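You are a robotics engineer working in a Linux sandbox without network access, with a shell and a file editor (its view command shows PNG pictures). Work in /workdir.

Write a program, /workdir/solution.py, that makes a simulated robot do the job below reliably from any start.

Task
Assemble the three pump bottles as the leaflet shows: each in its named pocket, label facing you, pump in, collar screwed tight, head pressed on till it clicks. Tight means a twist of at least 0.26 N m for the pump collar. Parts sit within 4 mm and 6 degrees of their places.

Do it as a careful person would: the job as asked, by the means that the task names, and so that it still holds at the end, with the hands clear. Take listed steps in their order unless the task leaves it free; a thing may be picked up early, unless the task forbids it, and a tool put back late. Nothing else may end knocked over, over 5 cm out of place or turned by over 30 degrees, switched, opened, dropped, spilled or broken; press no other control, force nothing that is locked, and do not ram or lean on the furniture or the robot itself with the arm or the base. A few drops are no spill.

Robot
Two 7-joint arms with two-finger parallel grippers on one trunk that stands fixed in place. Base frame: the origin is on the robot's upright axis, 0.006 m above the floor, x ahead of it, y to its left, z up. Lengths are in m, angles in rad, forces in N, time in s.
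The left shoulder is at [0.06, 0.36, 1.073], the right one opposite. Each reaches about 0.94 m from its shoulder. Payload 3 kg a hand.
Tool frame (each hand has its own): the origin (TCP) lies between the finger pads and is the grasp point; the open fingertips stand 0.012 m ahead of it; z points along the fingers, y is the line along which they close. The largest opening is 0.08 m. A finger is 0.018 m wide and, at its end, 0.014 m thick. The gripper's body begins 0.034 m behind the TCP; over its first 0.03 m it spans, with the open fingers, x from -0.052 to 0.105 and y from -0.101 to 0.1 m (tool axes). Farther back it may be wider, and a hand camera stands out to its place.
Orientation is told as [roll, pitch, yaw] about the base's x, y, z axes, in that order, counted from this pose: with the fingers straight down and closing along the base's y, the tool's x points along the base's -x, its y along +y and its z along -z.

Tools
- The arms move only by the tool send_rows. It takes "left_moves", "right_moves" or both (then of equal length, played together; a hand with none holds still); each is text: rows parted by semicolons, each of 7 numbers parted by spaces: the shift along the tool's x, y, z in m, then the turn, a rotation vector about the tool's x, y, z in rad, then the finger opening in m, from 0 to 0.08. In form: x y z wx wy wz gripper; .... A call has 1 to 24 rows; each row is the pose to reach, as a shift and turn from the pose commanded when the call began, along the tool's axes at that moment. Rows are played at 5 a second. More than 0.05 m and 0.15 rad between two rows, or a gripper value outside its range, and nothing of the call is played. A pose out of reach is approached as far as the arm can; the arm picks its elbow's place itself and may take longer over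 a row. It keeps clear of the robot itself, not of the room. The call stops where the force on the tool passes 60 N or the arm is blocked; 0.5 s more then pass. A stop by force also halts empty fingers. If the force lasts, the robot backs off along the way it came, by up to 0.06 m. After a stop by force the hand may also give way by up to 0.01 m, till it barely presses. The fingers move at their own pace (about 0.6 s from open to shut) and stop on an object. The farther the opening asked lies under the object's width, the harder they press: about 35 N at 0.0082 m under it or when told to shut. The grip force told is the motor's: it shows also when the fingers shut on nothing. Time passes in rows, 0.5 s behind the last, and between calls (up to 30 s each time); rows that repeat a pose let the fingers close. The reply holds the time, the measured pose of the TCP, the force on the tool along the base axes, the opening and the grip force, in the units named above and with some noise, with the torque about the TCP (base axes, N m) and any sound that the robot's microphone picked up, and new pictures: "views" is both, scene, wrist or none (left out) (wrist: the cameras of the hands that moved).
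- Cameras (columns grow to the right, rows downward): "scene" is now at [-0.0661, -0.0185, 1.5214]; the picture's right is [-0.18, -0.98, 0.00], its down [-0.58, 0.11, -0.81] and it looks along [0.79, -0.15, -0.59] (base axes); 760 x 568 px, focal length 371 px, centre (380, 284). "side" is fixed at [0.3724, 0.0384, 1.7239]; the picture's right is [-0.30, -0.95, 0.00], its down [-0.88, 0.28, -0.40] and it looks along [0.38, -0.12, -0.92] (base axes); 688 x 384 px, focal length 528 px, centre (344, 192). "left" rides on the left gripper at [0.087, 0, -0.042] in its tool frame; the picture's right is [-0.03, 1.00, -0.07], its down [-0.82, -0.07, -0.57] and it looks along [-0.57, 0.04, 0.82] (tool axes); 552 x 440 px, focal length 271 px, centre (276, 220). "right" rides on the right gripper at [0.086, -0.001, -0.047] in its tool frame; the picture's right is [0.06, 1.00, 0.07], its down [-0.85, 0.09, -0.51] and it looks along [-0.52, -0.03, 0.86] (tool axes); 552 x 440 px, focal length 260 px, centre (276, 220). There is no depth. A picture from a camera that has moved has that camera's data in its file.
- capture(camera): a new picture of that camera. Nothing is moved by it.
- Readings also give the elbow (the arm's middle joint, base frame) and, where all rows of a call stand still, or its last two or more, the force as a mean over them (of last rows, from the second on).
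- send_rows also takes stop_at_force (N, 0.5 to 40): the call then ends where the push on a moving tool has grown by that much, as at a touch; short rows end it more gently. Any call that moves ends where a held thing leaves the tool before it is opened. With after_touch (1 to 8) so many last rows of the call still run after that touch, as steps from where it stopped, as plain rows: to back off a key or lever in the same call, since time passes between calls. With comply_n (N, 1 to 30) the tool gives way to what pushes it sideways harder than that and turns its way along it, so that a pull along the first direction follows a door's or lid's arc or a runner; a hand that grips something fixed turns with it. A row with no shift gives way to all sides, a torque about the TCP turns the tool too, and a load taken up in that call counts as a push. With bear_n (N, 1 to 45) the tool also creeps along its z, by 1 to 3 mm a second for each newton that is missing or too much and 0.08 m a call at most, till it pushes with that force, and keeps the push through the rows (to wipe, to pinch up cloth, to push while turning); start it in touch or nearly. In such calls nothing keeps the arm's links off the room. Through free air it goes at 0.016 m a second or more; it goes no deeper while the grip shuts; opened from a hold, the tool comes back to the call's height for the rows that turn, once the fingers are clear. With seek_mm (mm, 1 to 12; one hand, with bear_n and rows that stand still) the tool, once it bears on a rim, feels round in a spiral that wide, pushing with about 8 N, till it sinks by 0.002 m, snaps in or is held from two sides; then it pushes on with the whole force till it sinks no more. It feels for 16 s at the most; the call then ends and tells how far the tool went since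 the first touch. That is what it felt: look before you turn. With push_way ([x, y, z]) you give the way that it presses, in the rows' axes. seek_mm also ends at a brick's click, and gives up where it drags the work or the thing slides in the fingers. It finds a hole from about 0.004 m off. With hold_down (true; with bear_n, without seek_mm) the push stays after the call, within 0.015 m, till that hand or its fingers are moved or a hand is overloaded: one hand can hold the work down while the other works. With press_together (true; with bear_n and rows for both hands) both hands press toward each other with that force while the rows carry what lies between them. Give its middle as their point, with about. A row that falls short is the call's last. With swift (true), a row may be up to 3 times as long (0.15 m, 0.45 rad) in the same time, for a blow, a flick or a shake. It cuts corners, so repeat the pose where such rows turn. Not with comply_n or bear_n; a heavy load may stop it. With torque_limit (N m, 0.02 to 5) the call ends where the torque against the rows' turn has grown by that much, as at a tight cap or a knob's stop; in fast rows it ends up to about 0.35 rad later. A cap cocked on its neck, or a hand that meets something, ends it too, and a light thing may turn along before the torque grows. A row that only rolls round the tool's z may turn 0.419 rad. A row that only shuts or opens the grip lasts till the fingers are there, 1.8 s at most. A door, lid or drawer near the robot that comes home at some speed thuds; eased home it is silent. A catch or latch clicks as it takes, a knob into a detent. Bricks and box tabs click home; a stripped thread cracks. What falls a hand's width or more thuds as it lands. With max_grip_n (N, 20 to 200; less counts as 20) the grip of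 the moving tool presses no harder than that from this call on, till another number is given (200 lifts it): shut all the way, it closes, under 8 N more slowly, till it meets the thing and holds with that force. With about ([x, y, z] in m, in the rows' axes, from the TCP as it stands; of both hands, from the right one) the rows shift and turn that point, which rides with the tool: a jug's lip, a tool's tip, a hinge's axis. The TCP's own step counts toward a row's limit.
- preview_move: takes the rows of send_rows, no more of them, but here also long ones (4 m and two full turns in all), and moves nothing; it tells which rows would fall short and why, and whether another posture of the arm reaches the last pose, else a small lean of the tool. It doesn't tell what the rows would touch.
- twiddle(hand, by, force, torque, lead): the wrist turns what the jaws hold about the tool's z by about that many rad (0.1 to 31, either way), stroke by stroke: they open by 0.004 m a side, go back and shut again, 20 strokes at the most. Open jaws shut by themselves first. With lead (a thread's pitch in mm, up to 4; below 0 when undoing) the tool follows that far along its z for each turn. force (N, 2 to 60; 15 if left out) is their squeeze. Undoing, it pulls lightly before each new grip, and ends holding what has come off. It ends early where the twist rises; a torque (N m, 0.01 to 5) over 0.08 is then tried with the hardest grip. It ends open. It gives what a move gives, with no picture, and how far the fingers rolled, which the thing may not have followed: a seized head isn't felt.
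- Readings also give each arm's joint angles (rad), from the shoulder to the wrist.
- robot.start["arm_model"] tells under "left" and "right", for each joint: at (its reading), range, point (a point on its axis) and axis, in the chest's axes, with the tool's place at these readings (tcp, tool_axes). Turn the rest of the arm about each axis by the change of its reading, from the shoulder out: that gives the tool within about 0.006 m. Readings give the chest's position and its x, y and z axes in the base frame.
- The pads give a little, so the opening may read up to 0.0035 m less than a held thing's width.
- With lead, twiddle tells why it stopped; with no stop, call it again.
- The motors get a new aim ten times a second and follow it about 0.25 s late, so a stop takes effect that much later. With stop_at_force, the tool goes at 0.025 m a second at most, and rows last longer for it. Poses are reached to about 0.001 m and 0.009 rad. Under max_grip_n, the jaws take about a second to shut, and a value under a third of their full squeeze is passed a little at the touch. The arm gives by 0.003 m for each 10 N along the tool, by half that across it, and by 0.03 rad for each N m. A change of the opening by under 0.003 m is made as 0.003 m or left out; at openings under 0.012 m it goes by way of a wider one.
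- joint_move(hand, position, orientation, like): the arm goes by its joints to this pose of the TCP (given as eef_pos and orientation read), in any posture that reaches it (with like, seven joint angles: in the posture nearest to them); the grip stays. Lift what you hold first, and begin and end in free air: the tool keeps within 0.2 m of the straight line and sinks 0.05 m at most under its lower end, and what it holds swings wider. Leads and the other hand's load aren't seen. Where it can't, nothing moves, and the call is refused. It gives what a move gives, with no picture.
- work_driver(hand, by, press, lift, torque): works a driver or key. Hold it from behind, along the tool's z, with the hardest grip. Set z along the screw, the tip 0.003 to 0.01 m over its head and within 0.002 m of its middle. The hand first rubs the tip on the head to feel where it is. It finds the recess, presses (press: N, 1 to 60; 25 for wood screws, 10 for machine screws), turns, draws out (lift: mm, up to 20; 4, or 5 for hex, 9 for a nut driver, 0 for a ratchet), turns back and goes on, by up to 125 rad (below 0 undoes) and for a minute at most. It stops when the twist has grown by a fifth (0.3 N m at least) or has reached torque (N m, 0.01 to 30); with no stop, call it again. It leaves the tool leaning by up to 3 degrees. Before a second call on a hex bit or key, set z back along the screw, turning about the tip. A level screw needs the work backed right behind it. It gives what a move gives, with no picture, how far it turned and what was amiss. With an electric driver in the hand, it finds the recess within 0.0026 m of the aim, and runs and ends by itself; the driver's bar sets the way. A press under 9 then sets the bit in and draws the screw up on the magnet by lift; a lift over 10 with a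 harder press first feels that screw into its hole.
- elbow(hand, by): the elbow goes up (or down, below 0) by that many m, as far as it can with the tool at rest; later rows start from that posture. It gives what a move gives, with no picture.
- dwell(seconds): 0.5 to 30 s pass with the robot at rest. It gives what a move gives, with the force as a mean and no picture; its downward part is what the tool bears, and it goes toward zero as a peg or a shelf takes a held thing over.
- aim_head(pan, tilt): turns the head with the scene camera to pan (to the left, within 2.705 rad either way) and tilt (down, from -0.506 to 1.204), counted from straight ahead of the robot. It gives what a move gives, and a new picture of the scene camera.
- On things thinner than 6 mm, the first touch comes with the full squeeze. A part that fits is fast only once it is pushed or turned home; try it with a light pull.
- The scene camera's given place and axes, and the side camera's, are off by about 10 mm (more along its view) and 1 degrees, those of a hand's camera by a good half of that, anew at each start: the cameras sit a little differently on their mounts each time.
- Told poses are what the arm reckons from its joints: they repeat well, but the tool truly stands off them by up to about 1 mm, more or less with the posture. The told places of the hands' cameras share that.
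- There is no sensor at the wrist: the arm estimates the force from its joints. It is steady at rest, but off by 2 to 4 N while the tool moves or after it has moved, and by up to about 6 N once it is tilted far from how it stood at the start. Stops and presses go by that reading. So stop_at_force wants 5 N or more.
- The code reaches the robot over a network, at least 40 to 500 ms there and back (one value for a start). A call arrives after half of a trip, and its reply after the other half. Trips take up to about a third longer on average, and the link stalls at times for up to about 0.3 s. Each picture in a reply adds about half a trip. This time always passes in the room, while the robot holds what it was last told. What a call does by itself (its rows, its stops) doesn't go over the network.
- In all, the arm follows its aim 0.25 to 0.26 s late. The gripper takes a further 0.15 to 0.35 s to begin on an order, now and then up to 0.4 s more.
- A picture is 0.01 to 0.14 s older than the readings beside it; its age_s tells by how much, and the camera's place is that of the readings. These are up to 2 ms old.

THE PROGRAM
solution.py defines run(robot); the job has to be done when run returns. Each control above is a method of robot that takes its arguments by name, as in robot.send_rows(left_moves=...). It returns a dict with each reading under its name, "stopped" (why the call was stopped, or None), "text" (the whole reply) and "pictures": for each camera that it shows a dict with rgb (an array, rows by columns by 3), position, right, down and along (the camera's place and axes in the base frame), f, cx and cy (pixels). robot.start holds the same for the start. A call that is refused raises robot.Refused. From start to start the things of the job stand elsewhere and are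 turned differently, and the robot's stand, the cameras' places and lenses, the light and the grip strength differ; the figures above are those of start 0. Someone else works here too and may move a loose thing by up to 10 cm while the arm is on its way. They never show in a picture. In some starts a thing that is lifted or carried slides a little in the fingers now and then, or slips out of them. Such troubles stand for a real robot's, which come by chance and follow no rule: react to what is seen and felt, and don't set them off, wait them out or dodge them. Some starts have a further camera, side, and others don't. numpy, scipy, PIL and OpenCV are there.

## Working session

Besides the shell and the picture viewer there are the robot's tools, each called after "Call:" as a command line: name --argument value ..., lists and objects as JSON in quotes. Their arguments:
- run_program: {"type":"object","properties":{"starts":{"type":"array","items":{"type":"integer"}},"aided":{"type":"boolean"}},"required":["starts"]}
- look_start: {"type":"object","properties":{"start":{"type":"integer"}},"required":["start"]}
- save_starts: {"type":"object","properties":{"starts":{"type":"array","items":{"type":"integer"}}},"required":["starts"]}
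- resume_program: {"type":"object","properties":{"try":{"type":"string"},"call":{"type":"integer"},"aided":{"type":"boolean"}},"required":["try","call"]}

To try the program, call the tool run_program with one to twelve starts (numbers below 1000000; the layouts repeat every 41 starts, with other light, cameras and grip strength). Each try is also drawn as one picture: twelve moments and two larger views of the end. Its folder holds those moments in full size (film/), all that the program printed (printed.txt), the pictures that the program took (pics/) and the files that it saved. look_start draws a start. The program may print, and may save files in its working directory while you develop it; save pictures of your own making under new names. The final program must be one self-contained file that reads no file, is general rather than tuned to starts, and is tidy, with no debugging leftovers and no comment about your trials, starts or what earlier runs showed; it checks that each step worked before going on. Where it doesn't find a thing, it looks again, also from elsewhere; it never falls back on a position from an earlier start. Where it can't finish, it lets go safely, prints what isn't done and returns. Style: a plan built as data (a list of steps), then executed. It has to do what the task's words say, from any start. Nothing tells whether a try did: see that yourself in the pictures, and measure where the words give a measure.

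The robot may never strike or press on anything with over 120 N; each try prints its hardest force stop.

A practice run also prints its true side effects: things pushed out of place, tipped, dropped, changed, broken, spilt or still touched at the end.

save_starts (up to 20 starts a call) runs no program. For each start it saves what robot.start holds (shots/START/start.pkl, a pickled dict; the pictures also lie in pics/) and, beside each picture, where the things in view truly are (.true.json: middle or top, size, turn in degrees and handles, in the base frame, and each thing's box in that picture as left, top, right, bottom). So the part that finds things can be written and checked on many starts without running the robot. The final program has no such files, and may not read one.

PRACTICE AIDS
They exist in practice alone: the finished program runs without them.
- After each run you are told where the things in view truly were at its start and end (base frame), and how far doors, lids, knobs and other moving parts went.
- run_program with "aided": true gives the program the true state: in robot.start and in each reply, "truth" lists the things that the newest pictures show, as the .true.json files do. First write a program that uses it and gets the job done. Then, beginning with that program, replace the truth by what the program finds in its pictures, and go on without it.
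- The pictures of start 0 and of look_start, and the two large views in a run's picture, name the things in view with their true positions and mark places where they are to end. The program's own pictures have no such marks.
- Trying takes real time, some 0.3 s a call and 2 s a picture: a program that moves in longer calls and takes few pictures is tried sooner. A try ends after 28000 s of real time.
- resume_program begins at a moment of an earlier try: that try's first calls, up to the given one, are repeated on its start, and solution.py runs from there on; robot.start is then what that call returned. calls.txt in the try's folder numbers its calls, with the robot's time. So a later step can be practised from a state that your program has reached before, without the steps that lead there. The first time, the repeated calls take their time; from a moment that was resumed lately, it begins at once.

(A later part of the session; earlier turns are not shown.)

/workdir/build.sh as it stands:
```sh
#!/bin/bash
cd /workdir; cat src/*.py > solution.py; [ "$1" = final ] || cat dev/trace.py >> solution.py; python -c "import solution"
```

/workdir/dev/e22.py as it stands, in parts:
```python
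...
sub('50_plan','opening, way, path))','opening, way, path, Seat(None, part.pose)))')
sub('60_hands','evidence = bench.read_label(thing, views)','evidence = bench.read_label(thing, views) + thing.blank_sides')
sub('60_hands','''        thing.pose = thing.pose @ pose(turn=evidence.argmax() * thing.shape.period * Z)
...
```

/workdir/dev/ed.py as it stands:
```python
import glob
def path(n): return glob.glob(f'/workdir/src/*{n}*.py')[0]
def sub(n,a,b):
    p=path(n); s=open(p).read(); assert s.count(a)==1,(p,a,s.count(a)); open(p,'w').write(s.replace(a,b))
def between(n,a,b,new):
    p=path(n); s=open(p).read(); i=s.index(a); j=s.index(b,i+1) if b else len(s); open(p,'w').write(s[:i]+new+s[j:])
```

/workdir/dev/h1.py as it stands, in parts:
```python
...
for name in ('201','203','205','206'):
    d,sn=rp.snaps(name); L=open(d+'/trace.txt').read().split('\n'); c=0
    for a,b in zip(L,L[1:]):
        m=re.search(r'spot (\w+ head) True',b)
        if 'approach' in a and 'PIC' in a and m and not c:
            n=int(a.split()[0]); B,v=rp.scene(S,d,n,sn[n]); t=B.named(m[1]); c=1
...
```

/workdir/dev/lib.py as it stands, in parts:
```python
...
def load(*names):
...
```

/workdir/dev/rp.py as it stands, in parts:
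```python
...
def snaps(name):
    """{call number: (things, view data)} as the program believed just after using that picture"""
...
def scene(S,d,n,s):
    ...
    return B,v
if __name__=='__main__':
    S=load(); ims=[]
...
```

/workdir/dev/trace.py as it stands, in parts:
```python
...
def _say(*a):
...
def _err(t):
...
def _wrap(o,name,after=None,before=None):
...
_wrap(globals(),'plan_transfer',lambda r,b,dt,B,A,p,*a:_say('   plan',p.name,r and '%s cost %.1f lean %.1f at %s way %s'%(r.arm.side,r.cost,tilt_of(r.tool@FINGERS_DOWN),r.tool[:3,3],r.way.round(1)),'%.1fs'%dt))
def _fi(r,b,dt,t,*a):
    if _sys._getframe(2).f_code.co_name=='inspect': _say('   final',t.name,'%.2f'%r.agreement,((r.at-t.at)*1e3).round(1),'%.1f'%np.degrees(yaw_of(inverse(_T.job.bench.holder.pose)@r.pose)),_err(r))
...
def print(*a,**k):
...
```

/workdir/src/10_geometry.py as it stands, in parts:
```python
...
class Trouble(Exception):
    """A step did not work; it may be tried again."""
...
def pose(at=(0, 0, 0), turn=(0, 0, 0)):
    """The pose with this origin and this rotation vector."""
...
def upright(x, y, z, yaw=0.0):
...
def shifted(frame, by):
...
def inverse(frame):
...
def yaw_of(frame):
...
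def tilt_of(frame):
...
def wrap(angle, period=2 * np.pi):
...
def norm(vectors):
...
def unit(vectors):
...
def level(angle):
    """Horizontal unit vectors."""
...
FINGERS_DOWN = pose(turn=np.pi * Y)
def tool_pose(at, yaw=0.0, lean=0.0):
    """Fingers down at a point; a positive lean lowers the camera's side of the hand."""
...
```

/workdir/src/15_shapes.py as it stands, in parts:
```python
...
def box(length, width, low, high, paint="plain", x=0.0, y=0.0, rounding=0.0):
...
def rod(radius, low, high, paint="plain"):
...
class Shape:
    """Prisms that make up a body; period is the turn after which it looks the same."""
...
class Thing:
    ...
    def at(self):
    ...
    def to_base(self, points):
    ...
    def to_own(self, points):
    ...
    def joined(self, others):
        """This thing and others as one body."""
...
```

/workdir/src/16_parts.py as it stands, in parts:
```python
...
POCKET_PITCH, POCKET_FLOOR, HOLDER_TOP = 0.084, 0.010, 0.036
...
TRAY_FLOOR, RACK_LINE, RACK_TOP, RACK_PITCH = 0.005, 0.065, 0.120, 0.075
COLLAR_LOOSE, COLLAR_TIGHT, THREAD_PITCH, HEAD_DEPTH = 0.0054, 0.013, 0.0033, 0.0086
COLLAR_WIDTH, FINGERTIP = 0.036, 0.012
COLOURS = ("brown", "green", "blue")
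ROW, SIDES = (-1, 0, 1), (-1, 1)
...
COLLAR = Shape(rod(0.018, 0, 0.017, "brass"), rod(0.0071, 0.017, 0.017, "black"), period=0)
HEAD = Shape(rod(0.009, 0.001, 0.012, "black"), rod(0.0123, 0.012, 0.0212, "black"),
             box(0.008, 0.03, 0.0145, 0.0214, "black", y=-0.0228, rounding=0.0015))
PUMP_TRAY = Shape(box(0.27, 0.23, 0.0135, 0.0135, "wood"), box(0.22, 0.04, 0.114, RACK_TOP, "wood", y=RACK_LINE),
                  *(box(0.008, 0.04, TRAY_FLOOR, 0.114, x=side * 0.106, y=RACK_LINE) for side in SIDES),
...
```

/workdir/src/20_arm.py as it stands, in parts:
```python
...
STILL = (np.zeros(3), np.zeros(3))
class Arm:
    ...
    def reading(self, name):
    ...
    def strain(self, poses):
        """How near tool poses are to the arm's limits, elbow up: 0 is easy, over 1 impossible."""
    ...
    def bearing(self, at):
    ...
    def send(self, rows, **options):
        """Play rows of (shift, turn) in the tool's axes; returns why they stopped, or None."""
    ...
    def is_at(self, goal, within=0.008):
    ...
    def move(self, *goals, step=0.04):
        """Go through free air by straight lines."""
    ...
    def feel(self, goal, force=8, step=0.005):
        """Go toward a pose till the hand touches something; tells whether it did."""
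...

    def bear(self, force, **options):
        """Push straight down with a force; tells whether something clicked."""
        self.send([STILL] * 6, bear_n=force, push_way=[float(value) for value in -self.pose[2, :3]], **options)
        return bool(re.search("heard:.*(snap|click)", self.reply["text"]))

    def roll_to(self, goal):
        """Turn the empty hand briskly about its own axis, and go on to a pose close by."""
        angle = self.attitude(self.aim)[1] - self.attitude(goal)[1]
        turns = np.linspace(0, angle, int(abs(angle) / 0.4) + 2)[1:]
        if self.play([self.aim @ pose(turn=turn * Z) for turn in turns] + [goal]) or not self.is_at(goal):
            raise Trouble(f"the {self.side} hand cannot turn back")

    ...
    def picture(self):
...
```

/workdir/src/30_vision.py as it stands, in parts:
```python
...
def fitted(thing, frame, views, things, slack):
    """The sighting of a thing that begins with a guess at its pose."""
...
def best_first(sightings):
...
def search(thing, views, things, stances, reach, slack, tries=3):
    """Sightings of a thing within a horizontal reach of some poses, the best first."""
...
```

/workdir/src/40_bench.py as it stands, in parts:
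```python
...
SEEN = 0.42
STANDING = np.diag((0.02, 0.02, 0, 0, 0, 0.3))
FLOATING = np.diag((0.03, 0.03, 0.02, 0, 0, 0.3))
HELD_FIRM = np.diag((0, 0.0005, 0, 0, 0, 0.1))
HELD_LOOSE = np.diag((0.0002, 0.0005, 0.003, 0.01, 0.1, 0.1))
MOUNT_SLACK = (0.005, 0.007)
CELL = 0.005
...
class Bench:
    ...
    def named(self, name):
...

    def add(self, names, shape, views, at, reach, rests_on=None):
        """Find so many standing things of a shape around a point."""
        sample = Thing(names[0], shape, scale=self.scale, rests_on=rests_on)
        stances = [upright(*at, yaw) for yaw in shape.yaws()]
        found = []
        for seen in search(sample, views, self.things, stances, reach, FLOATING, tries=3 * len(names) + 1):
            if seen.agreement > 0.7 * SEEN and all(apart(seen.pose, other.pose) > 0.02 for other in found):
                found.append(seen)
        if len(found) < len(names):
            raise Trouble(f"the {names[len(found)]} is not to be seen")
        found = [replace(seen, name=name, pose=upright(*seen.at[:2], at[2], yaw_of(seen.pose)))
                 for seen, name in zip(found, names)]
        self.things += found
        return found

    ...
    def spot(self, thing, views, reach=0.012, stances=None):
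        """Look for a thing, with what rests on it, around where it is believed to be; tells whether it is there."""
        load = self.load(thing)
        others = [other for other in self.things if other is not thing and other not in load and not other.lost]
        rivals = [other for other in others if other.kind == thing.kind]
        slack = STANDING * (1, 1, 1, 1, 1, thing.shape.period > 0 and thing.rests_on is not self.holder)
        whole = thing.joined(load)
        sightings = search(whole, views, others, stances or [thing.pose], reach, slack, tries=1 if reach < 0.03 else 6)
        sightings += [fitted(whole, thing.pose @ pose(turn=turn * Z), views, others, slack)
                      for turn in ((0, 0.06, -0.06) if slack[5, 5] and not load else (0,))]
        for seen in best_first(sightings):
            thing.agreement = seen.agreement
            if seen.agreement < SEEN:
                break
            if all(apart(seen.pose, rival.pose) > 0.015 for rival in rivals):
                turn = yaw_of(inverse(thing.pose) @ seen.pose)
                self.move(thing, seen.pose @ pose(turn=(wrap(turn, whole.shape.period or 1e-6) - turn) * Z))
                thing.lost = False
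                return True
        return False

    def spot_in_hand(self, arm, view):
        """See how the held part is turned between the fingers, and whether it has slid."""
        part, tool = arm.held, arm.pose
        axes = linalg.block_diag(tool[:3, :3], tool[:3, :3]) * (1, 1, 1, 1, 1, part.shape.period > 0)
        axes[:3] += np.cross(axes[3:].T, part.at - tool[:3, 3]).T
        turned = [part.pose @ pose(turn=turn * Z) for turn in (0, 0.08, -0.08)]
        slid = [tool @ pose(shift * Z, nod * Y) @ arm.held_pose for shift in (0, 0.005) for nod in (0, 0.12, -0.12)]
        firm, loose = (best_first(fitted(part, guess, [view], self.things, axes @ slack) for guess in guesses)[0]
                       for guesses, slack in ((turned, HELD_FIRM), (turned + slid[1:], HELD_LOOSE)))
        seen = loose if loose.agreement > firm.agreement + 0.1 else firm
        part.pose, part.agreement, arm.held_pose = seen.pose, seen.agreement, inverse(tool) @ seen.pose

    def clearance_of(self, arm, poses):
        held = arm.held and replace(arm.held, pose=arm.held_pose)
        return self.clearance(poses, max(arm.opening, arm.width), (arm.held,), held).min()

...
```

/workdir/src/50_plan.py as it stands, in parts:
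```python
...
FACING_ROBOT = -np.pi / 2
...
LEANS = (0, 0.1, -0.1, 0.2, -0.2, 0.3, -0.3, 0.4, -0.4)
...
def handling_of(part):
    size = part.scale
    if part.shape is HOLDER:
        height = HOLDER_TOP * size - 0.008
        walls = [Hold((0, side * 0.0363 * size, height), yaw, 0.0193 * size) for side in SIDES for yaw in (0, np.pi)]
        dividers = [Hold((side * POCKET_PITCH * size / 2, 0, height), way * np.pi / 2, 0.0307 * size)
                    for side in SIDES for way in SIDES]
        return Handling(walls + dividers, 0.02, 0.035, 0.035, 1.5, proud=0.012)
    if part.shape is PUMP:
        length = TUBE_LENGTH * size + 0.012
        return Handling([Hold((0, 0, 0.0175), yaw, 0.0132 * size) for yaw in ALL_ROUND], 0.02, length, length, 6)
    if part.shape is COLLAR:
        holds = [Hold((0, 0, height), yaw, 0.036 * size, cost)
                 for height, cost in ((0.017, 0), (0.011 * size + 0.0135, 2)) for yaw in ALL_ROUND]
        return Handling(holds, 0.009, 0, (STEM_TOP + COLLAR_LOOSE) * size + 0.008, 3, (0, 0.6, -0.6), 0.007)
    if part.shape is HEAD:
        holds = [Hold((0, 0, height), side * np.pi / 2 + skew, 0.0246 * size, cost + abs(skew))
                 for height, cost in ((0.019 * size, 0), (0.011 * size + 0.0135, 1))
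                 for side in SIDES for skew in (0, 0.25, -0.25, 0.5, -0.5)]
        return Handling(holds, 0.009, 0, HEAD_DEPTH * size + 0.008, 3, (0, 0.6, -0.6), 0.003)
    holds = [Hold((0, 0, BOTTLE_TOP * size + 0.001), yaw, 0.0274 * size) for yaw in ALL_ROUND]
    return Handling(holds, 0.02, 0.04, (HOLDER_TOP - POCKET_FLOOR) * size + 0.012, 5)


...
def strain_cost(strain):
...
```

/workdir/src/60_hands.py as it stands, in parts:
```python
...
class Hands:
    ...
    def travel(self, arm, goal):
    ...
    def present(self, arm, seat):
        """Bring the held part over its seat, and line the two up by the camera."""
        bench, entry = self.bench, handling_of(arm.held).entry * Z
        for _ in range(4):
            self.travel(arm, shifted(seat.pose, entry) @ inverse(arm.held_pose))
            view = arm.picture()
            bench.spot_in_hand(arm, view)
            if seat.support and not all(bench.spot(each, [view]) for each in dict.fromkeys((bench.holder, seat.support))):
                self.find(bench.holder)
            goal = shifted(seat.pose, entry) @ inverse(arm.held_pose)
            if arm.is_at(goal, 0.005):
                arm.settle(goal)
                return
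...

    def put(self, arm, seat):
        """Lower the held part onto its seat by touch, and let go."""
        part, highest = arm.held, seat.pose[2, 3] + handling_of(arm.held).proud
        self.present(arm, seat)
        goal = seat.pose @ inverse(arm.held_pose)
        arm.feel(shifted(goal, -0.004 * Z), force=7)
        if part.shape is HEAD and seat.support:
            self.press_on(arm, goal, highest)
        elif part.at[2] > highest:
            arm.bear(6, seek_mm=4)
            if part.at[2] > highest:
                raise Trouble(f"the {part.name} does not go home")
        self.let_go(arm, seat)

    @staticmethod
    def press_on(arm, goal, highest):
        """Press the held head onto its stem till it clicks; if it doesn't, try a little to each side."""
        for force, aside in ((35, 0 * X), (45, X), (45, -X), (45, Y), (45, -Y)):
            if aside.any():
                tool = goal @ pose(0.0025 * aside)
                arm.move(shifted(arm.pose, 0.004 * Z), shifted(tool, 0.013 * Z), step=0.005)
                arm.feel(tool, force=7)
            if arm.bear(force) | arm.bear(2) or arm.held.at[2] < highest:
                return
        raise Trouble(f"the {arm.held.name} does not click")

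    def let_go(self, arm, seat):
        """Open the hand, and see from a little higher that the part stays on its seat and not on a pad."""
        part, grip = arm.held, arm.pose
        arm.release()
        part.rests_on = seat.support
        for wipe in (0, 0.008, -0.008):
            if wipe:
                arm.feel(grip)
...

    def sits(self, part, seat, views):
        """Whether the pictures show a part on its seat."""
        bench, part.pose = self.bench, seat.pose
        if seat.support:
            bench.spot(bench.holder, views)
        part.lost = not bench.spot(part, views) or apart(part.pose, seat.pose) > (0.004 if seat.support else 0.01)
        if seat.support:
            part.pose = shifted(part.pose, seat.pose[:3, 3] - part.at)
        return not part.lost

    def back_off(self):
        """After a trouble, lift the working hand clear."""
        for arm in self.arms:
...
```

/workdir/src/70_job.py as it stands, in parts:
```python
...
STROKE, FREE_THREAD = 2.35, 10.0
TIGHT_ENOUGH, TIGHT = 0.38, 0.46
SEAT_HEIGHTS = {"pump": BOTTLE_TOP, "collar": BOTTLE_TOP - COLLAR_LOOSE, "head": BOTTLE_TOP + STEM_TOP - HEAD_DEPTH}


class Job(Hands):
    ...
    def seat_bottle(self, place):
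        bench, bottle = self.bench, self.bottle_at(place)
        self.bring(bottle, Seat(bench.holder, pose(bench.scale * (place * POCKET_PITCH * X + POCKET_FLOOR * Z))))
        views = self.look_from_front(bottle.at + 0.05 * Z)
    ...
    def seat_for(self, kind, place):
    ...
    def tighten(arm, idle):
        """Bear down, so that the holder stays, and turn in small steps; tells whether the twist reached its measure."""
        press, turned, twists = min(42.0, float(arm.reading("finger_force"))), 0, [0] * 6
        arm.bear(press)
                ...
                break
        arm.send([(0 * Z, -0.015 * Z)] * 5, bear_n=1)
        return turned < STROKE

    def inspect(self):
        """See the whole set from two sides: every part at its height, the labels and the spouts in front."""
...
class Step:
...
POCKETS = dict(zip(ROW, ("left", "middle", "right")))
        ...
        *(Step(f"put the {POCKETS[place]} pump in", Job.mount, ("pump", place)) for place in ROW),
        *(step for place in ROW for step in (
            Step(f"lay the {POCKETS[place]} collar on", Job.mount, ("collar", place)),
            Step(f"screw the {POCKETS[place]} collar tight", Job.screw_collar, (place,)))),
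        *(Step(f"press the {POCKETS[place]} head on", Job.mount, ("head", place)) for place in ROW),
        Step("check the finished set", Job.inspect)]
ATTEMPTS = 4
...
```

View /workdir/view/a.png

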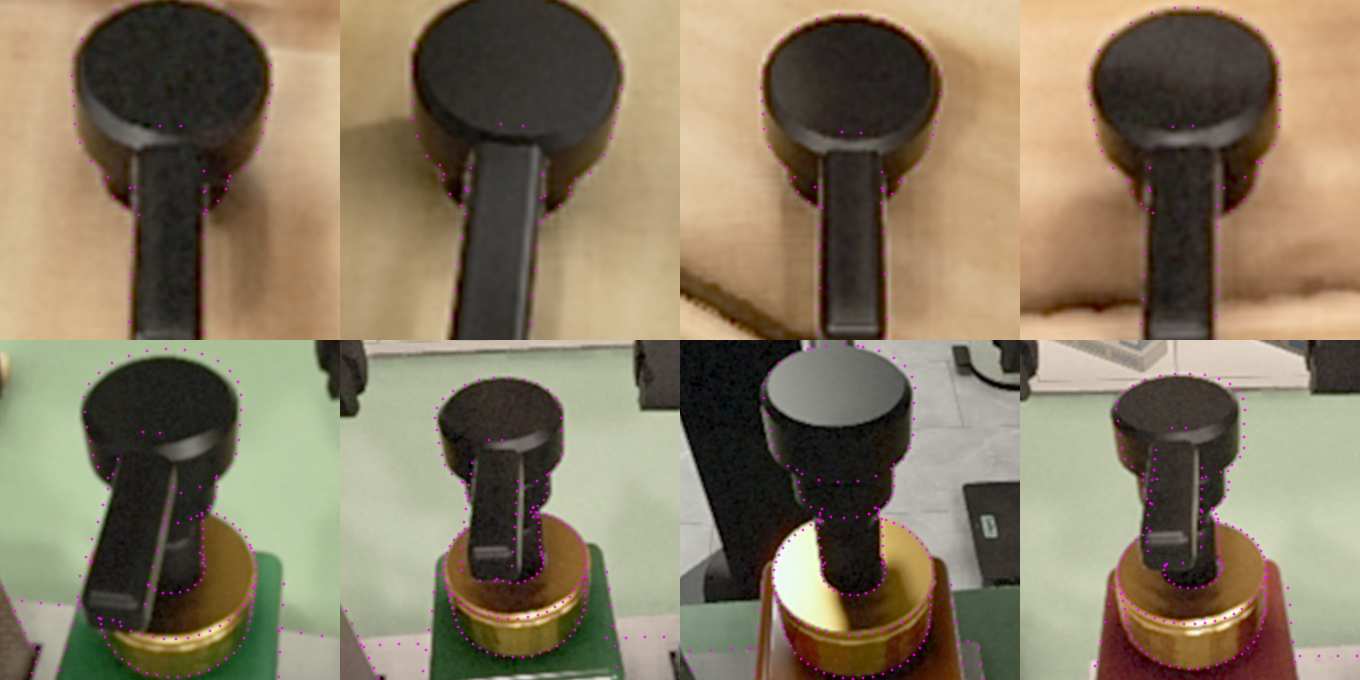

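```bash
cd /workdir/dev && cat > h2.py <<'E'
from lib import *; import rp,re
S=load()
MID={'bottle':(0,0,.058),'pump':(0,0,-.036),'collar':(0,0,.0085),'head':(0,-.01275,.011)}
KEY={'pump':'dip'}
def cases(where,kind,pat='spot'):
    for name in ('200','201','202','203','205','206'):
        d,sn=rp.snaps('023_start'+name); n=None; step=0
        for l in open(d+'/trace.txt'):
            if '== STEP' in l: step=int(l.split()[2])
            if ' PIC ' in l: n=int(l.split()[0]) if where in l else None
            m=re.search(pat+r' (\w+ %s) '%kind,l)
            if n and m and n in sn and 'False' not in l:
                B,v=rp.scene(S,d,n,sn[n]); yield B,v,B.named(m[1]),sn[n]['truth'],name,n,step
def err(t,v,T,key=None):
    c=t.to_base(MID[t.kind]); C=[x for x in T if (key or KEY.get(t.kind,t.kind)) in x['name']]
    if not C: return [np.nan]*4
    x=min(C,key=lambda x:S.norm((c-x['centre'])[:2])); e=(c-x['centre'])*1e3; a=S.unit((c-v.eye)*(1,1,0))
    return e@a,e@np.cross(S.Z,a),e[2],np.degrees(S.wrap(S.yaw_of(t.pose)-np.radians(x['yaw'])))*(t.kind=='head')
def rep(tag,E): E=np.array(E); E=E[abs(E[:,0])<5]; print(tag,len(E),'mean',E.mean(0).round(2),'sd',E.std(0).round(2))
if __name__=='__main__':
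    for kind in('collar','pump','bottle'): rep(kind,[err(t,v,T) for B,v,t,T,*_ in cases('approach',kind)])
    C=[c for c in cases('present','bottle')]
    for a,b in((5,7),(8,13),(14,16)): rep('support %d'%a,[err(t,v,T,'dip' if a>5 else None) for B,v,t,T,nm,n,st in C if a<=st<=b])
    C=list(cases('approach','head')); rod,box=S.rod,S.box
    for tag,sh in {'old':S.HEAD,**{(R,z2,r3,y1):S.Shape(rod(.009,.0005,.012,'black'),rod(R,.012,z2,'black'),rod(r3,z2,.022,'black'),box(.008,y1-.008,.0145,.0214,'black',y=-(y1+.008)/2,rounding=.0015)) for R in(.0123,.0125) for z2,r3 in((.0205,.011),(.02,.0105)) for y1 in(.038,.0388)}}.items():
        E=[]
        for B,v,t,T,*_ in C:
            s=S.fitted(S.replace(t,shape=sh),t.pose,[v],B.things,S.STANDING); E.append((*err(s,v,T),s.agreement))
        rep(tag,E)
E
python h2.py
```

```text
collar 16 mean [ 0.   -0.08  0.33  0.  ] sd [0.48 0.56 0.44 0.  ]
pump 18 mean [ 0.09 -0.54  0.11  0.  ] sd [0.51 0.51 0.4  0.  ]
bottle 18 mean [-0.04 -0.05  0.37  0.  ] sd [0.52 0.57 0.72 0.  ]
support 5 35 mean [-0.26 -0.19 11.2   0.  ] sd [ 0.79  0.54 20.4   0.  ]
support 8 47 mean [  0.1   -0.28 -21.55   0.  ] sd [0.74 0.32 1.65 0.  ]
support 14 15 mean [  0.74  -0.4  -20.51   0.  ] sd [0.54 0.35 1.41 0.  ]
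old 12 mean [-0.73 -0.28  0.36 -0.14  0.76] sd [0.47 0.5  0.38 0.29 0.03]
(0.0123, 0.0205, 0.011, 0.038) 12 mean [-0.24 -0.28  0.36 -0.15  0.77] sd [0.45 0.47 0.38 0.37 0.03]
(0.0123, 0.0205, 0.011, 0.0388) 12 mean [-0.21 -0.28  0.36 -0.16  0.76] sd [0.48 0.48 0.38 0.36 0.03]
(0.0123, 0.02, 0.0105, 0.038) 12 mean [ 0.16 -0.28  0.36 -0.16  0.76] sd [0.51 0.47 0.38 0.39 0.03]
(0.0123, 0.02, 0.0105, 0.0388) 12 mean [ 0.24 -0.27  0.36 -0.15  0.76] sd [0.51 0.48 0.38 0.42 0.03]
(0.0125, 0.0205, 0.011, 0.038) 12 mean [-0.3  -0.27  0.36 -0.14  0.77] sd [0.45 0.47 0.38 0.33 0.03]
(0.0125, 0.0205, 0.011, 0.0388) 12 mean [-0.28 -0.27  0.36 -0.14  0.76] sd [0.48 0.49 0.38 0.32 0.03]
(0.0125, 0.02, 0.0105, 0.038) 12 mean [ 0.03 -0.27  0.36 -0.14  0.76] sd [0.51 0.47 0.38 0.33 0.03]
(0.0125, 0.02, 0.0105, 0.0388) 12 mean [ 0.15 -0.27  0.36 -0.14  0.76] sd [0.51 0.48 0.38 0.33 0.03]
```

```bash
cd /workdir/dev && python - <<'E'
from ed import *
between('16_parts','HEAD = Shape(','PUMP_TRAY =','''HEAD = Shape(rod(0.009, 0.0005, 0.012, "black"), rod(0.0125, 0.012, 0.0203, "black"),
             rod(0.0108, 0.0203, HEAD_TOP, "black"), box(0.008, 0.03, 0.0145, 0.0214, "black", y=-0.023, rounding=0.0015))
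''')
sub('16_parts','COLLAR_LOOSE, COLLAR_TIGHT, THREAD_PITCH, HEAD_DEPTH = 0.0054, 0.013, 0.0033, 0.0086\nCOLLAR_WIDTH, FINGERTIP = 0.036, 0.012',
'COLLAR_WIDTH, COLLAR_LOOSE, COLLAR_TIGHT, THREAD_PITCH = 0.036, 0.0054, 0.013, 0.0033\nHEAD_TOP, HEAD_DEPTH, FINGERTIP = 0.022, 0.0093, 0.012')
E
cat > h3.py <<'E'
from h2 import *
C=[c for c in cases('present','bottle') if c[-1]>=14]
R={}
for B,v,t,T,*_ in C:
    L=B.load(t); pump,collar=[[x for x in L if x.kind==k][0] for k in('pump','collar')]
    for x in L: x.pose=S.shifted(x.pose,(t.at-x.at)*(1,1,0))
    sl=S.STANDING*(1,1,1,1,1,0); oth=[x for x in B.things if x is not t and x not in L]
    for x in(t,pump,collar): R.setdefault(x.kind,[]).append(err(S.fitted(x,x.pose,[v],B.things,sl),v,T,'dip'))
    for dz in(0,.0004,.0008):
        j=t.joined([pump,S.replace(collar,pose=S.shifted(collar.pose,dz*S.Z))]); s=S.fitted(j,t.pose,[v],oth,sl); R.setdefault(dz,[]).append((*err(s,v,T,'dip'),s.agreement))
for k in R: rep(k,R[k])
E
python h3.py; grep -h final ../runs/023_*/trace.txt | sed -E 's/  +/ /g' | grep -v pump
```

```text
bottle 8 mean [  1.22  -0.55 -20.23   0.  ] sd [1.49 0.49 1.54 0.  ]
pump 15 mean [ 0.19 -0.36  0.75  0.  ] sd [0.52 0.38 0.59 0.  ]
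collar 15 mean [ 0.82 -0.45 31.19  0.  ] sd [0.55 0.54 1.85 0.  ]
0 15 mean [  0.74  -0.4  -20.51   0.     0.74] sd [0.54 0.35 1.41 0.   0.03]
0.0004 15 mean [  0.46  -0.4  -20.51   0.     0.74] sd [0.52 0.35 1.41 0.   0.03]
0.0008 15 mean [  0.23  -0.4  -20.51   0.     0.74] sd [0.5  0.36 1.41 0.   0.04]
 final brown bottle 0.65 [ 0.6 0.5 -0.6] 1.0 err [0.9 0.5 0.5] yaw 1 tilt 0/0
 final green bottle 0.52 [ 0.8 -0. -1.1] -0.4 err [2. 0.2 0. ] yaw -1 tilt 0/0
 final blue bottle 0.66 [ 0.1 0.2 -0.7] 0.5 err [ 0.1 -0.2 0.4] yaw 0 tilt 0/0
 final second collar 0.64 [0.5 0.5 0. ] -2.5 err [0.8 0.5 0.7] yaw 0 tilt 0/0
 final third head 0.62 [ 0.1 -0. -1.3] 3.3 err [0.7 0.2 0.1] yaw -0 tilt 0/0
 final first collar 0.71 [-0.3 -0.1 0.1] 4.5 err [0.9 0.1 0.8] yaw 0 tilt 0/0
 final second head 0.50 [-0.1 -0.2 -0.5] -0.5 err [ 0.2 -0.1 -1. ] yaw -1 tilt 0/7
 final third collar 0.71 [0.1 0.1 0.3] -0.3 err [ 0.1 -0.3 1. ] yaw 0 tilt 0/0
 final first head 0.62 [-0.3 -0.3 -1. ] 2.3 err [-0.1 -0.2 0.5] yaw -1 tilt 0/0
 final brown bottle 0.68 [-0.2 0.1 -0.3] 0.8 err [-0. 0.8 0. ] yaw 1 tilt 0/0
 final green bottle 0.61 [ 0.4 0.4 -0.7] -0.0 err [ 1.1 0.4 -0.3] yaw -0 tilt 0/0
 final blue bottle 0.67 [ 0. -0.2 0.3] -0.5 err [ 0.4 -0.7 0.6] yaw -1 tilt 0/0
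 final second collar 0.71 [-0.1 0.3 0.4] 7.9 err [ 0.1 1. -0.2] yaw 0 tilt 0/0
 final second head 0.59 [-0.2 -0.2 1.5] -2.5 err [-0.5 0.9 -1.4] yaw -2 tilt 0/6
 final first collar 0.75 [-0.7 0.3 0.9] -3.8 err [0. 0.3 0.2] yaw 0 tilt 0/0
 final first head 0.65 [-0.9 0.2 -0.8] 0.8 err [ 0.3 -0.2 0.2] yaw -0 tilt 0/0
 final third collar 0.72 [-0.7 0.1 0.7] -3.1 err [-0.3 -0.4 0.1] yaw 0 tilt 0/0
 final third head 0.66 [-0.7 0.6 -0.9] 1.5 err [ 0.1 -0.5 0.2] yaw 0 tilt 0/0
```

```bash
cd /workdir && for s in 200 201 202 203 205 206; do awk '/STEP/{printf "\n%s:", $3} /spot holder/{match($0,/yaw -?[0-9]+/); y=substr($0,RSTART+4,RLENGTH-4); printf " %d(%s)", y, substr($4,3)}' runs/023_start$s/trace.txt | tail -n +10 | tr '\n' ' '; echo; done; grep -E "spot (holder|green bottle)" runs/023_start206/trace.txt | sed -E 's/  +/ /g' | awk '/green/' | cut -c1-110
```

```text
8: 0(72) 0(73) 0(73) 0(73) 0(73) 0(72) 9: 0(74) 1(67) 2(53) 10:
8: 0(73) 0(73) 0(74) 0(71) 9: 0(78) 0(65) 10: -1(70) -1(70) -1(71) -1(68) 11: -1(74) -1(69) 12: 0(76) 0(76) 0(72) 13: 0(78) 0(67) -1(64) -1(63) -1(63) 0(71) 0(71) 14: 0(77) 0(70) 0(69) 0(71) 0(69) 0(70) 0(69)
8: 0(75) 0(74) 0(74) 0(76) 9: 0(78) 1(79) 10: 0(76) 0(73) 11: 0(80) 0(71) 12: 0(75) 0(73) 0(75) 0(66) 13: -1(78) 1(58) 14: 0(77) 0(78) 0(77) 0(73) 15: -1(75) -1(75) 16: -1(68) -1(69) -1(69) -1(69) 0(64) 17: 0(68)
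8: 0(72) 0(70) 0(71) 9: 0(79) 1(73) 10: 0(72) 0(73) 0(70) 11: 0(77) 0(70) 12: 0(74) 0(76) 0(75) 0(77) 0(77) 0(76) 0(74) 0(76) 0(75) 0(73) 13: 0(76) 0(75) 14: 0(78) 0(74) 15: 0(69) 0(67) 16: 2(68) 0(66) 17: 0(71)
8: 0(73) 0(72) -1(69) 9: -1(77) 11(37) 10: 11(23) 0(74) -1(74) -1(76) -1(71) 11: 0(78) 0(70) 0(67) 0(70) 12: 1(64) 1(69) 1(66) 1(70) 1(68) 1(69) 1(70) 13: 1(73) 1(73) 14: 0(69) 0(74) 0(74) 15: 0(75) 0(72) 0(73) 0(71) 0(65) 0(64) 0(64)
8: 0(76) 0(75) 9: 0(78) 0(67) 1(65) 10: 1(68) 1(72) 11: 0(71) 0(66) 0(68) 3(14) 3(55) 12: 1(56) 4(63) 3(66) 13: 1(58) -2(52) -2(49) -3(54) 14: -2(65) -3(64) 15: -3(59) -3(64) 16: -3(64) -3(56) -3(56) -3(56) -3(57) -3(57) -3(57)
 spot green bottle True 0.74 moved [0.3 0.4 0. ] 2.0 err [ 0.1 -0.5 -0.3] yaw 2 tilt 0/0 0.0s
 spot green bottle True 0.73 moved [0. 0. 0.] 0.0 err [-1.1 -0.3 0.4] yaw 1 tilt 0/0 0.0s
 spot green bottle True 0.66 moved [0.5 0. 0. ] 0.0 err [ 0.8 -0.2 0.4] yaw 1 tilt 0/0 0.0s
 spot green bottle True 0.68 moved [ 0.1 -0.1 0. ] 0.0 err [ 0.7 -0.2 0.4] yaw 1 tilt 0/0 0.0s
 spot green bottle True 0.64 moved [0. 0. 0.] 0.0 err [1. 0. 0.4] yaw 1 tilt 0/0 0.0s
 spot green bottle True 0.72 moved [1.7 1. 0. ] 0.0 err [0.4 0.3 0.4] yaw 2 tilt 0/0 0.0s
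 spot green bottle True 0.74 moved [-0.3 -0. 0. ] 0.0 err [0.1 0.3 0.4] yaw 1 tilt 0/0 0.0s
 spot green bottle True 0.60 moved [ 3.4 -0.8 0. ] 0.0 err [3.2 0. 0.4] yaw 0 tilt 0/0 0.0s
 spot green bottle True 0.60 moved [ 0. -0. 0.] 0.0 err [2.8 0. 0.4] yaw 0 tilt 0/0 0.0s
 spot green bottle True 0.72 moved [ 2.3 -1.3 0. ] 0.0 err [ 0.7 -0.7 0.4] yaw -3 tilt 0/0 0.0s
```

```bash
cd /workdir/dev && cat > e23.py <<'E'
from ed import *
sub('16_parts','0.036, 0.0054, 0.013, 0.0033','0.036, 0.0054, 0.0123, 0.0033')
sub('16_parts','''rod(0.0125, 0.012, 0.0203, "black"),
             rod(0.0108, 0.0203, HEAD_TOP''','''rod(0.0125, 0.012, 0.02, "black"),
             rod(0.0105, 0.02, HEAD_TOP''')
between('20_arm','    def bear(','    def roll_to','''    def seek(self):
        """Bear down lightly and feel round for a hole."""
        self.send([STILL] * 4, bear_n=6, seek_mm=4, push_way=[float(value) for value in -self.pose[2, :3]])

    def shove(self, step):
        """Press down hard, slanting against the arm's outward give; tells whether something clicked."""
        here = self.pose
        self.feel(shifted(here, -0.036 * (Z + 0.1 * level(self.bearing(here[:3, 3])))), 40, step)
        return bool(re.search("heard:.*(snap|click)", self.reply["text"]))

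''')
between('40_bench','HELD_FIRM =','MOUNT_SLACK','''ON_AXIS = np.diag((0.0001, 0.0001, 0.01, 0, 0, 0.1))
HELD_FIRM = np.diag((0, 0.0005, 0.003, 0, 0, 0))
HELD_LOOSE = np.diag((0.0002, 0.0005, 0.003, 0.01, 0.1, 0.1))
''')
between('40_bench','''        load = self.load(thing)
        others''','''        for seen in best_first(sightings):''','''        load = self.load(thing)
        for bottle in (other for other in load if other.rests_on is self.holder):
            self.move(bottle, thing.pose @ self.pocket(round(thing.to_own(bottle.at)[0] / POCKET_PITCH)))
        others = [other for other in self.things if other is not thing and other not in load and not other.lost]
        rivals = [other for other in others if other.kind == thing.kind]
        slack = STANDING * (1, 1, 1, 1, 1, thing.shape.period > 0 and thing.rests_on is not self.holder)
        whole, pivot = thing.joined(load), pose(views[0].tool[:3, 3] if load and views else thing.at)
        sightings = search(whole, views, others, stances or [thing.pose], reach, slack, tries=1 if reach < 0.03 else 6)
        sightings += [fitted(whole, pivot @ pose(turn=turn * Z) @ inverse(pivot) @ thing.pose, views, others, slack)
                      for turn in ((0, 0.05, -0.05, -0.12, -0.2) if slack[5, 5] else (0,))]
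''')
sub('40_bench','''    def add(self''','''    def pocket(self, place):
        """A bottle's pose in the holder's frame."""
        return pose(self.scale * (place * POCKET_PITCH * X + POCKET_FLOOR * Z))

    def add(self''')
between('40_bench','    def spot_in_hand','    def clearance_of','''    def spot_on_axis(self, part, frame, views):
        """The best sighting of a part at a pose or a little above it."""
        slack = ON_AXIS * (1, 1, 1, 1, 1, part.shape.period > 0)
        return best_first(fitted(part, shifted(frame, rise * Z), views, self.things, slack)
                          for rise in (-0.003, 0, 0.003, 0.006, 0.009))[0]

    def spot_in_hand(self, arm, view):
        """See whether the held part has slid down between the fingers, or has turned."""
        part, tool = arm.held, arm.pose
        axes = linalg.block_diag(np.column_stack([tool[:3, :2], Z]), tool[:3, :3])
        axes[:3] += np.cross(axes[3:].T, part.at - tool[:3, 3]).T
        axes[:, 5] *= part.shape.period > 0
        slid = [shifted(part.pose, -drop * Z) for drop in (0, 0.003, 0.006, 0.009)]
        firm = best_first(fitted(part, guess, [view], self.things, axes @ HELD_FIRM) for guess in slid)[0]
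        turns = [0.12 * side * axis for side in SIDES for axis in ((Y, Z) if part.shape.period else (Y,))]
        turned = [tool @ pose(turn=turn) @ inverse(tool) @ guess for guess in slid[::2] for turn in turns]
        loose = best_first(fitted(part, guess, [view], self.things, axes @ HELD_LOOSE) for guess in turned)[0]
        seen = loose if loose.agreement > firm.agreement + 0.12 else firm
        part.agreement = seen.agreement
        if seen.agreement > SEEN:
            part.pose, arm.held_pose = seen.pose, inverse(tool) @ seen.pose

''')
sub('50_plan','''0.0246 * size, cost + abs(skew))''','''0.025 * size, cost + abs(skew) + 0.6 * (side < 0))''')
sub('50_plan','(0, 0.6, -0.6), 0.003)','(0, 0.6, -0.6), 0.011)')
sub('60_hands','''            view = arm.picture()
            bench.spot_in_hand(arm, view)
            if seat.support and not all(''','''            if not seat.support:
                return
            view = arm.picture()
            bench.spot_in_hand(arm, view)
            if not all(''')
between('60_hands','    def put(','    def let_go','''    def put(self, arm, seat):
        """Lower the held part onto its seat by touch, and let go."""
        part, highest = arm.held, seat.pose[2, 3] + handling_of(arm.held).proud
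        self.present(arm, seat)
        goal = seat.pose @ inverse(arm.held_pose)
        if part.shape is HEAD and seat.support:
            self.feel_for_stem(arm, goal)
            arm.shove(0.002)
        elif arm.feel(shifted(goal, -0.004 * Z), force=7) and part.at[2] > highest:
            arm.seek()
            if part.at[2] > highest:
                raise Trouble(f"the {part.name} does not go home")
        self.let_go(arm, seat)

    @staticmethod
    def feel_for_stem(arm, goal):
        """Touch the stem with the rim of the held head, then around its middle, till the stem enters."""
        across, rim = goal[:3, 1], None
        grid = sorted(itertools.product(range(-3, 4), ROW), key=lambda spot: np.hypot(spot[0] - 0.1, 1.6 * spot[1]))
        for ahead, aside in [(0, 3.5), *grid]:
            tool = shifted(goal, 0.0013 * (ahead * np.cross(Z, across) + aside * across))
            over = shifted(tool, (0.015 if rim is None else rim + 0.003 - tool[2, 3]) * Z)
            arm.move(shifted(arm.pose, (over[2, 3] - arm.pose[2, 3]) * Z), over)
            if not arm.feel(tool, force=6, step=0.002):
                break
            if rim is None:
                rim = arm.pose[2, 3]
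            elif arm.pose[2, 3] < rim - 0.0007:
                return
        raise Trouble(f"the {arm.held.name} does not find the stem")

''')
between('60_hands','    def sits(','    def back_off','''    def sits(self, part, seat, views):
        """Whether the pictures show a part on its seat."""
        bench, part.pose = self.bench, seat.pose
        if seat.support:
            bench.spot(bench.holder, views)
            seen = bench.spot_on_axis(part, seat.pose, views)
            part.lost = seen.agreement < SEEN or norm(seen.at - part.at) > handling_of(part).proud
        else:
            part.lost = not bench.spot(part, views)
        return not part.lost

''')
sub('70_job','pose(bench.scale * (place * POCKET_PITCH * X + POCKET_FLOOR * Z))))','bench.pocket(place)))')
between('70_job','''        press, turned, twists =''','''        arm.send([(0 * Z, -0.015''','''        press, turned, twists = min(40.0, float(arm.reading("finger_force"))), 0, [0] * 6
        arm.send([(share * press / STIFFNESS * Z, 0 * Z) for share in (0.4, 0.7, 1)])
        while turned < STROKE:
            step = 0.1 if np.mean(twists[-2:]) < 0.15 else 0.035
            feed = (press - arm.reading("ft_force")[2]) / STIFFNESS
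            if arm.send([(np.clip(feed, -0.003, 0.003) * Z, step * Z)]):
                raise Trouble("the hand was stopped on the collar")
            turned += step
            twists.append(arm.twist - idle)
            if np.mean(twists[-3:]) > TIGHT or np.mean(twists[-6:]) > TIGHT_ENOUGH:
                break
''')
sub('70_job','TIGHT_ENOUGH, TIGHT = 0.38, 0.46\n','TIGHT_ENOUGH, TIGHT = 0.38, 0.46\nSTIFFNESS = 3600\n')
sub('70_job','''    def inspect(self):''','''    def press_head(self, place):
        """Press a head home and level with the shut fingertips, and feel its height."""
        bench, head, seat = self.bench, self.chosen["head", place], self.seat_for("head", place)
        top = seat.pose[:3, 3] + (HEAD_TOP * bench.scale + FINGERTIP) * Z
        ways = [(arm, tool_pose(top, yaw_of(seat.pose) - FACING_ROBOT, lean)) for arm in self.arms for lean in LEANS]
        arm, tool = min(ways, key=lambda way: strain_cost(way[0].strain(shifted(way[1], 0.03 * Z)))
                        + way[0].is_at(way[0].home) + 30 * tilt_of(way[1] @ FINGERS_DOWN))
        arm.opening = 0.0
        self.travel(arm, shifted(tool, 0.03 * Z))
        arm.move(shifted(tool, 0.012 * Z), step=0.01)
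        for step in (0.002, 0.003):
            arm.feel(shifted(tool, -0.004 * Z))
            arm.shove(step)
            proud = arm.pose[2, 3] - top[2]
            if proud < 0.003:
                break
        arm.move(shifted(tool, 0.03 * Z), step=0.01)
        if abs(proud) > 0.003 or not self.sits(head, seat, [arm.picture()]):
            raise Trouble("the head does not go home")

    def inspect(self):''')
sub('70_job','''        *(Step(f"press the {POCKETS[place]} head on", Job.mount, ("head", place)) for place in ROW),
''','''        *(step for place in ROW for step in (
            Step(f"put the {POCKETS[place]} head on", Job.mount, ("head", place)),
            Step(f"press the {POCKETS[place]} head home", Job.press_head, (place,)))),
''')
s=open('trace.py').read()
s=s.replace("def _fi(","""_wrap(Bench,'spot_on_axis',lambda r,b,dt,s,t,f,v:_say('   axis',t.name,'%.2f'%r.agreement,((r.at-f[:3,3])*1e3).round(1),'%.1f'%np.degrees(yaw_of(inverse(f)@r.pose)),_err(r)))
def _fi(""")
open('trace.py','w').write(s)
E
python e23.py; cd ..; ./build.sh; cd dev; python - <<'E'
from lib import *
S=load()
t=S.upright(0,0,0,-np.pi/2)@S.tool_pose((0,0,0),np.pi/2); print(t[:3,0].round(2), np.cross(S.Z,t[:3,1]).round(2))
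E
```

```text
[-1.  0. -0.] [-1.  0.  0.]
```

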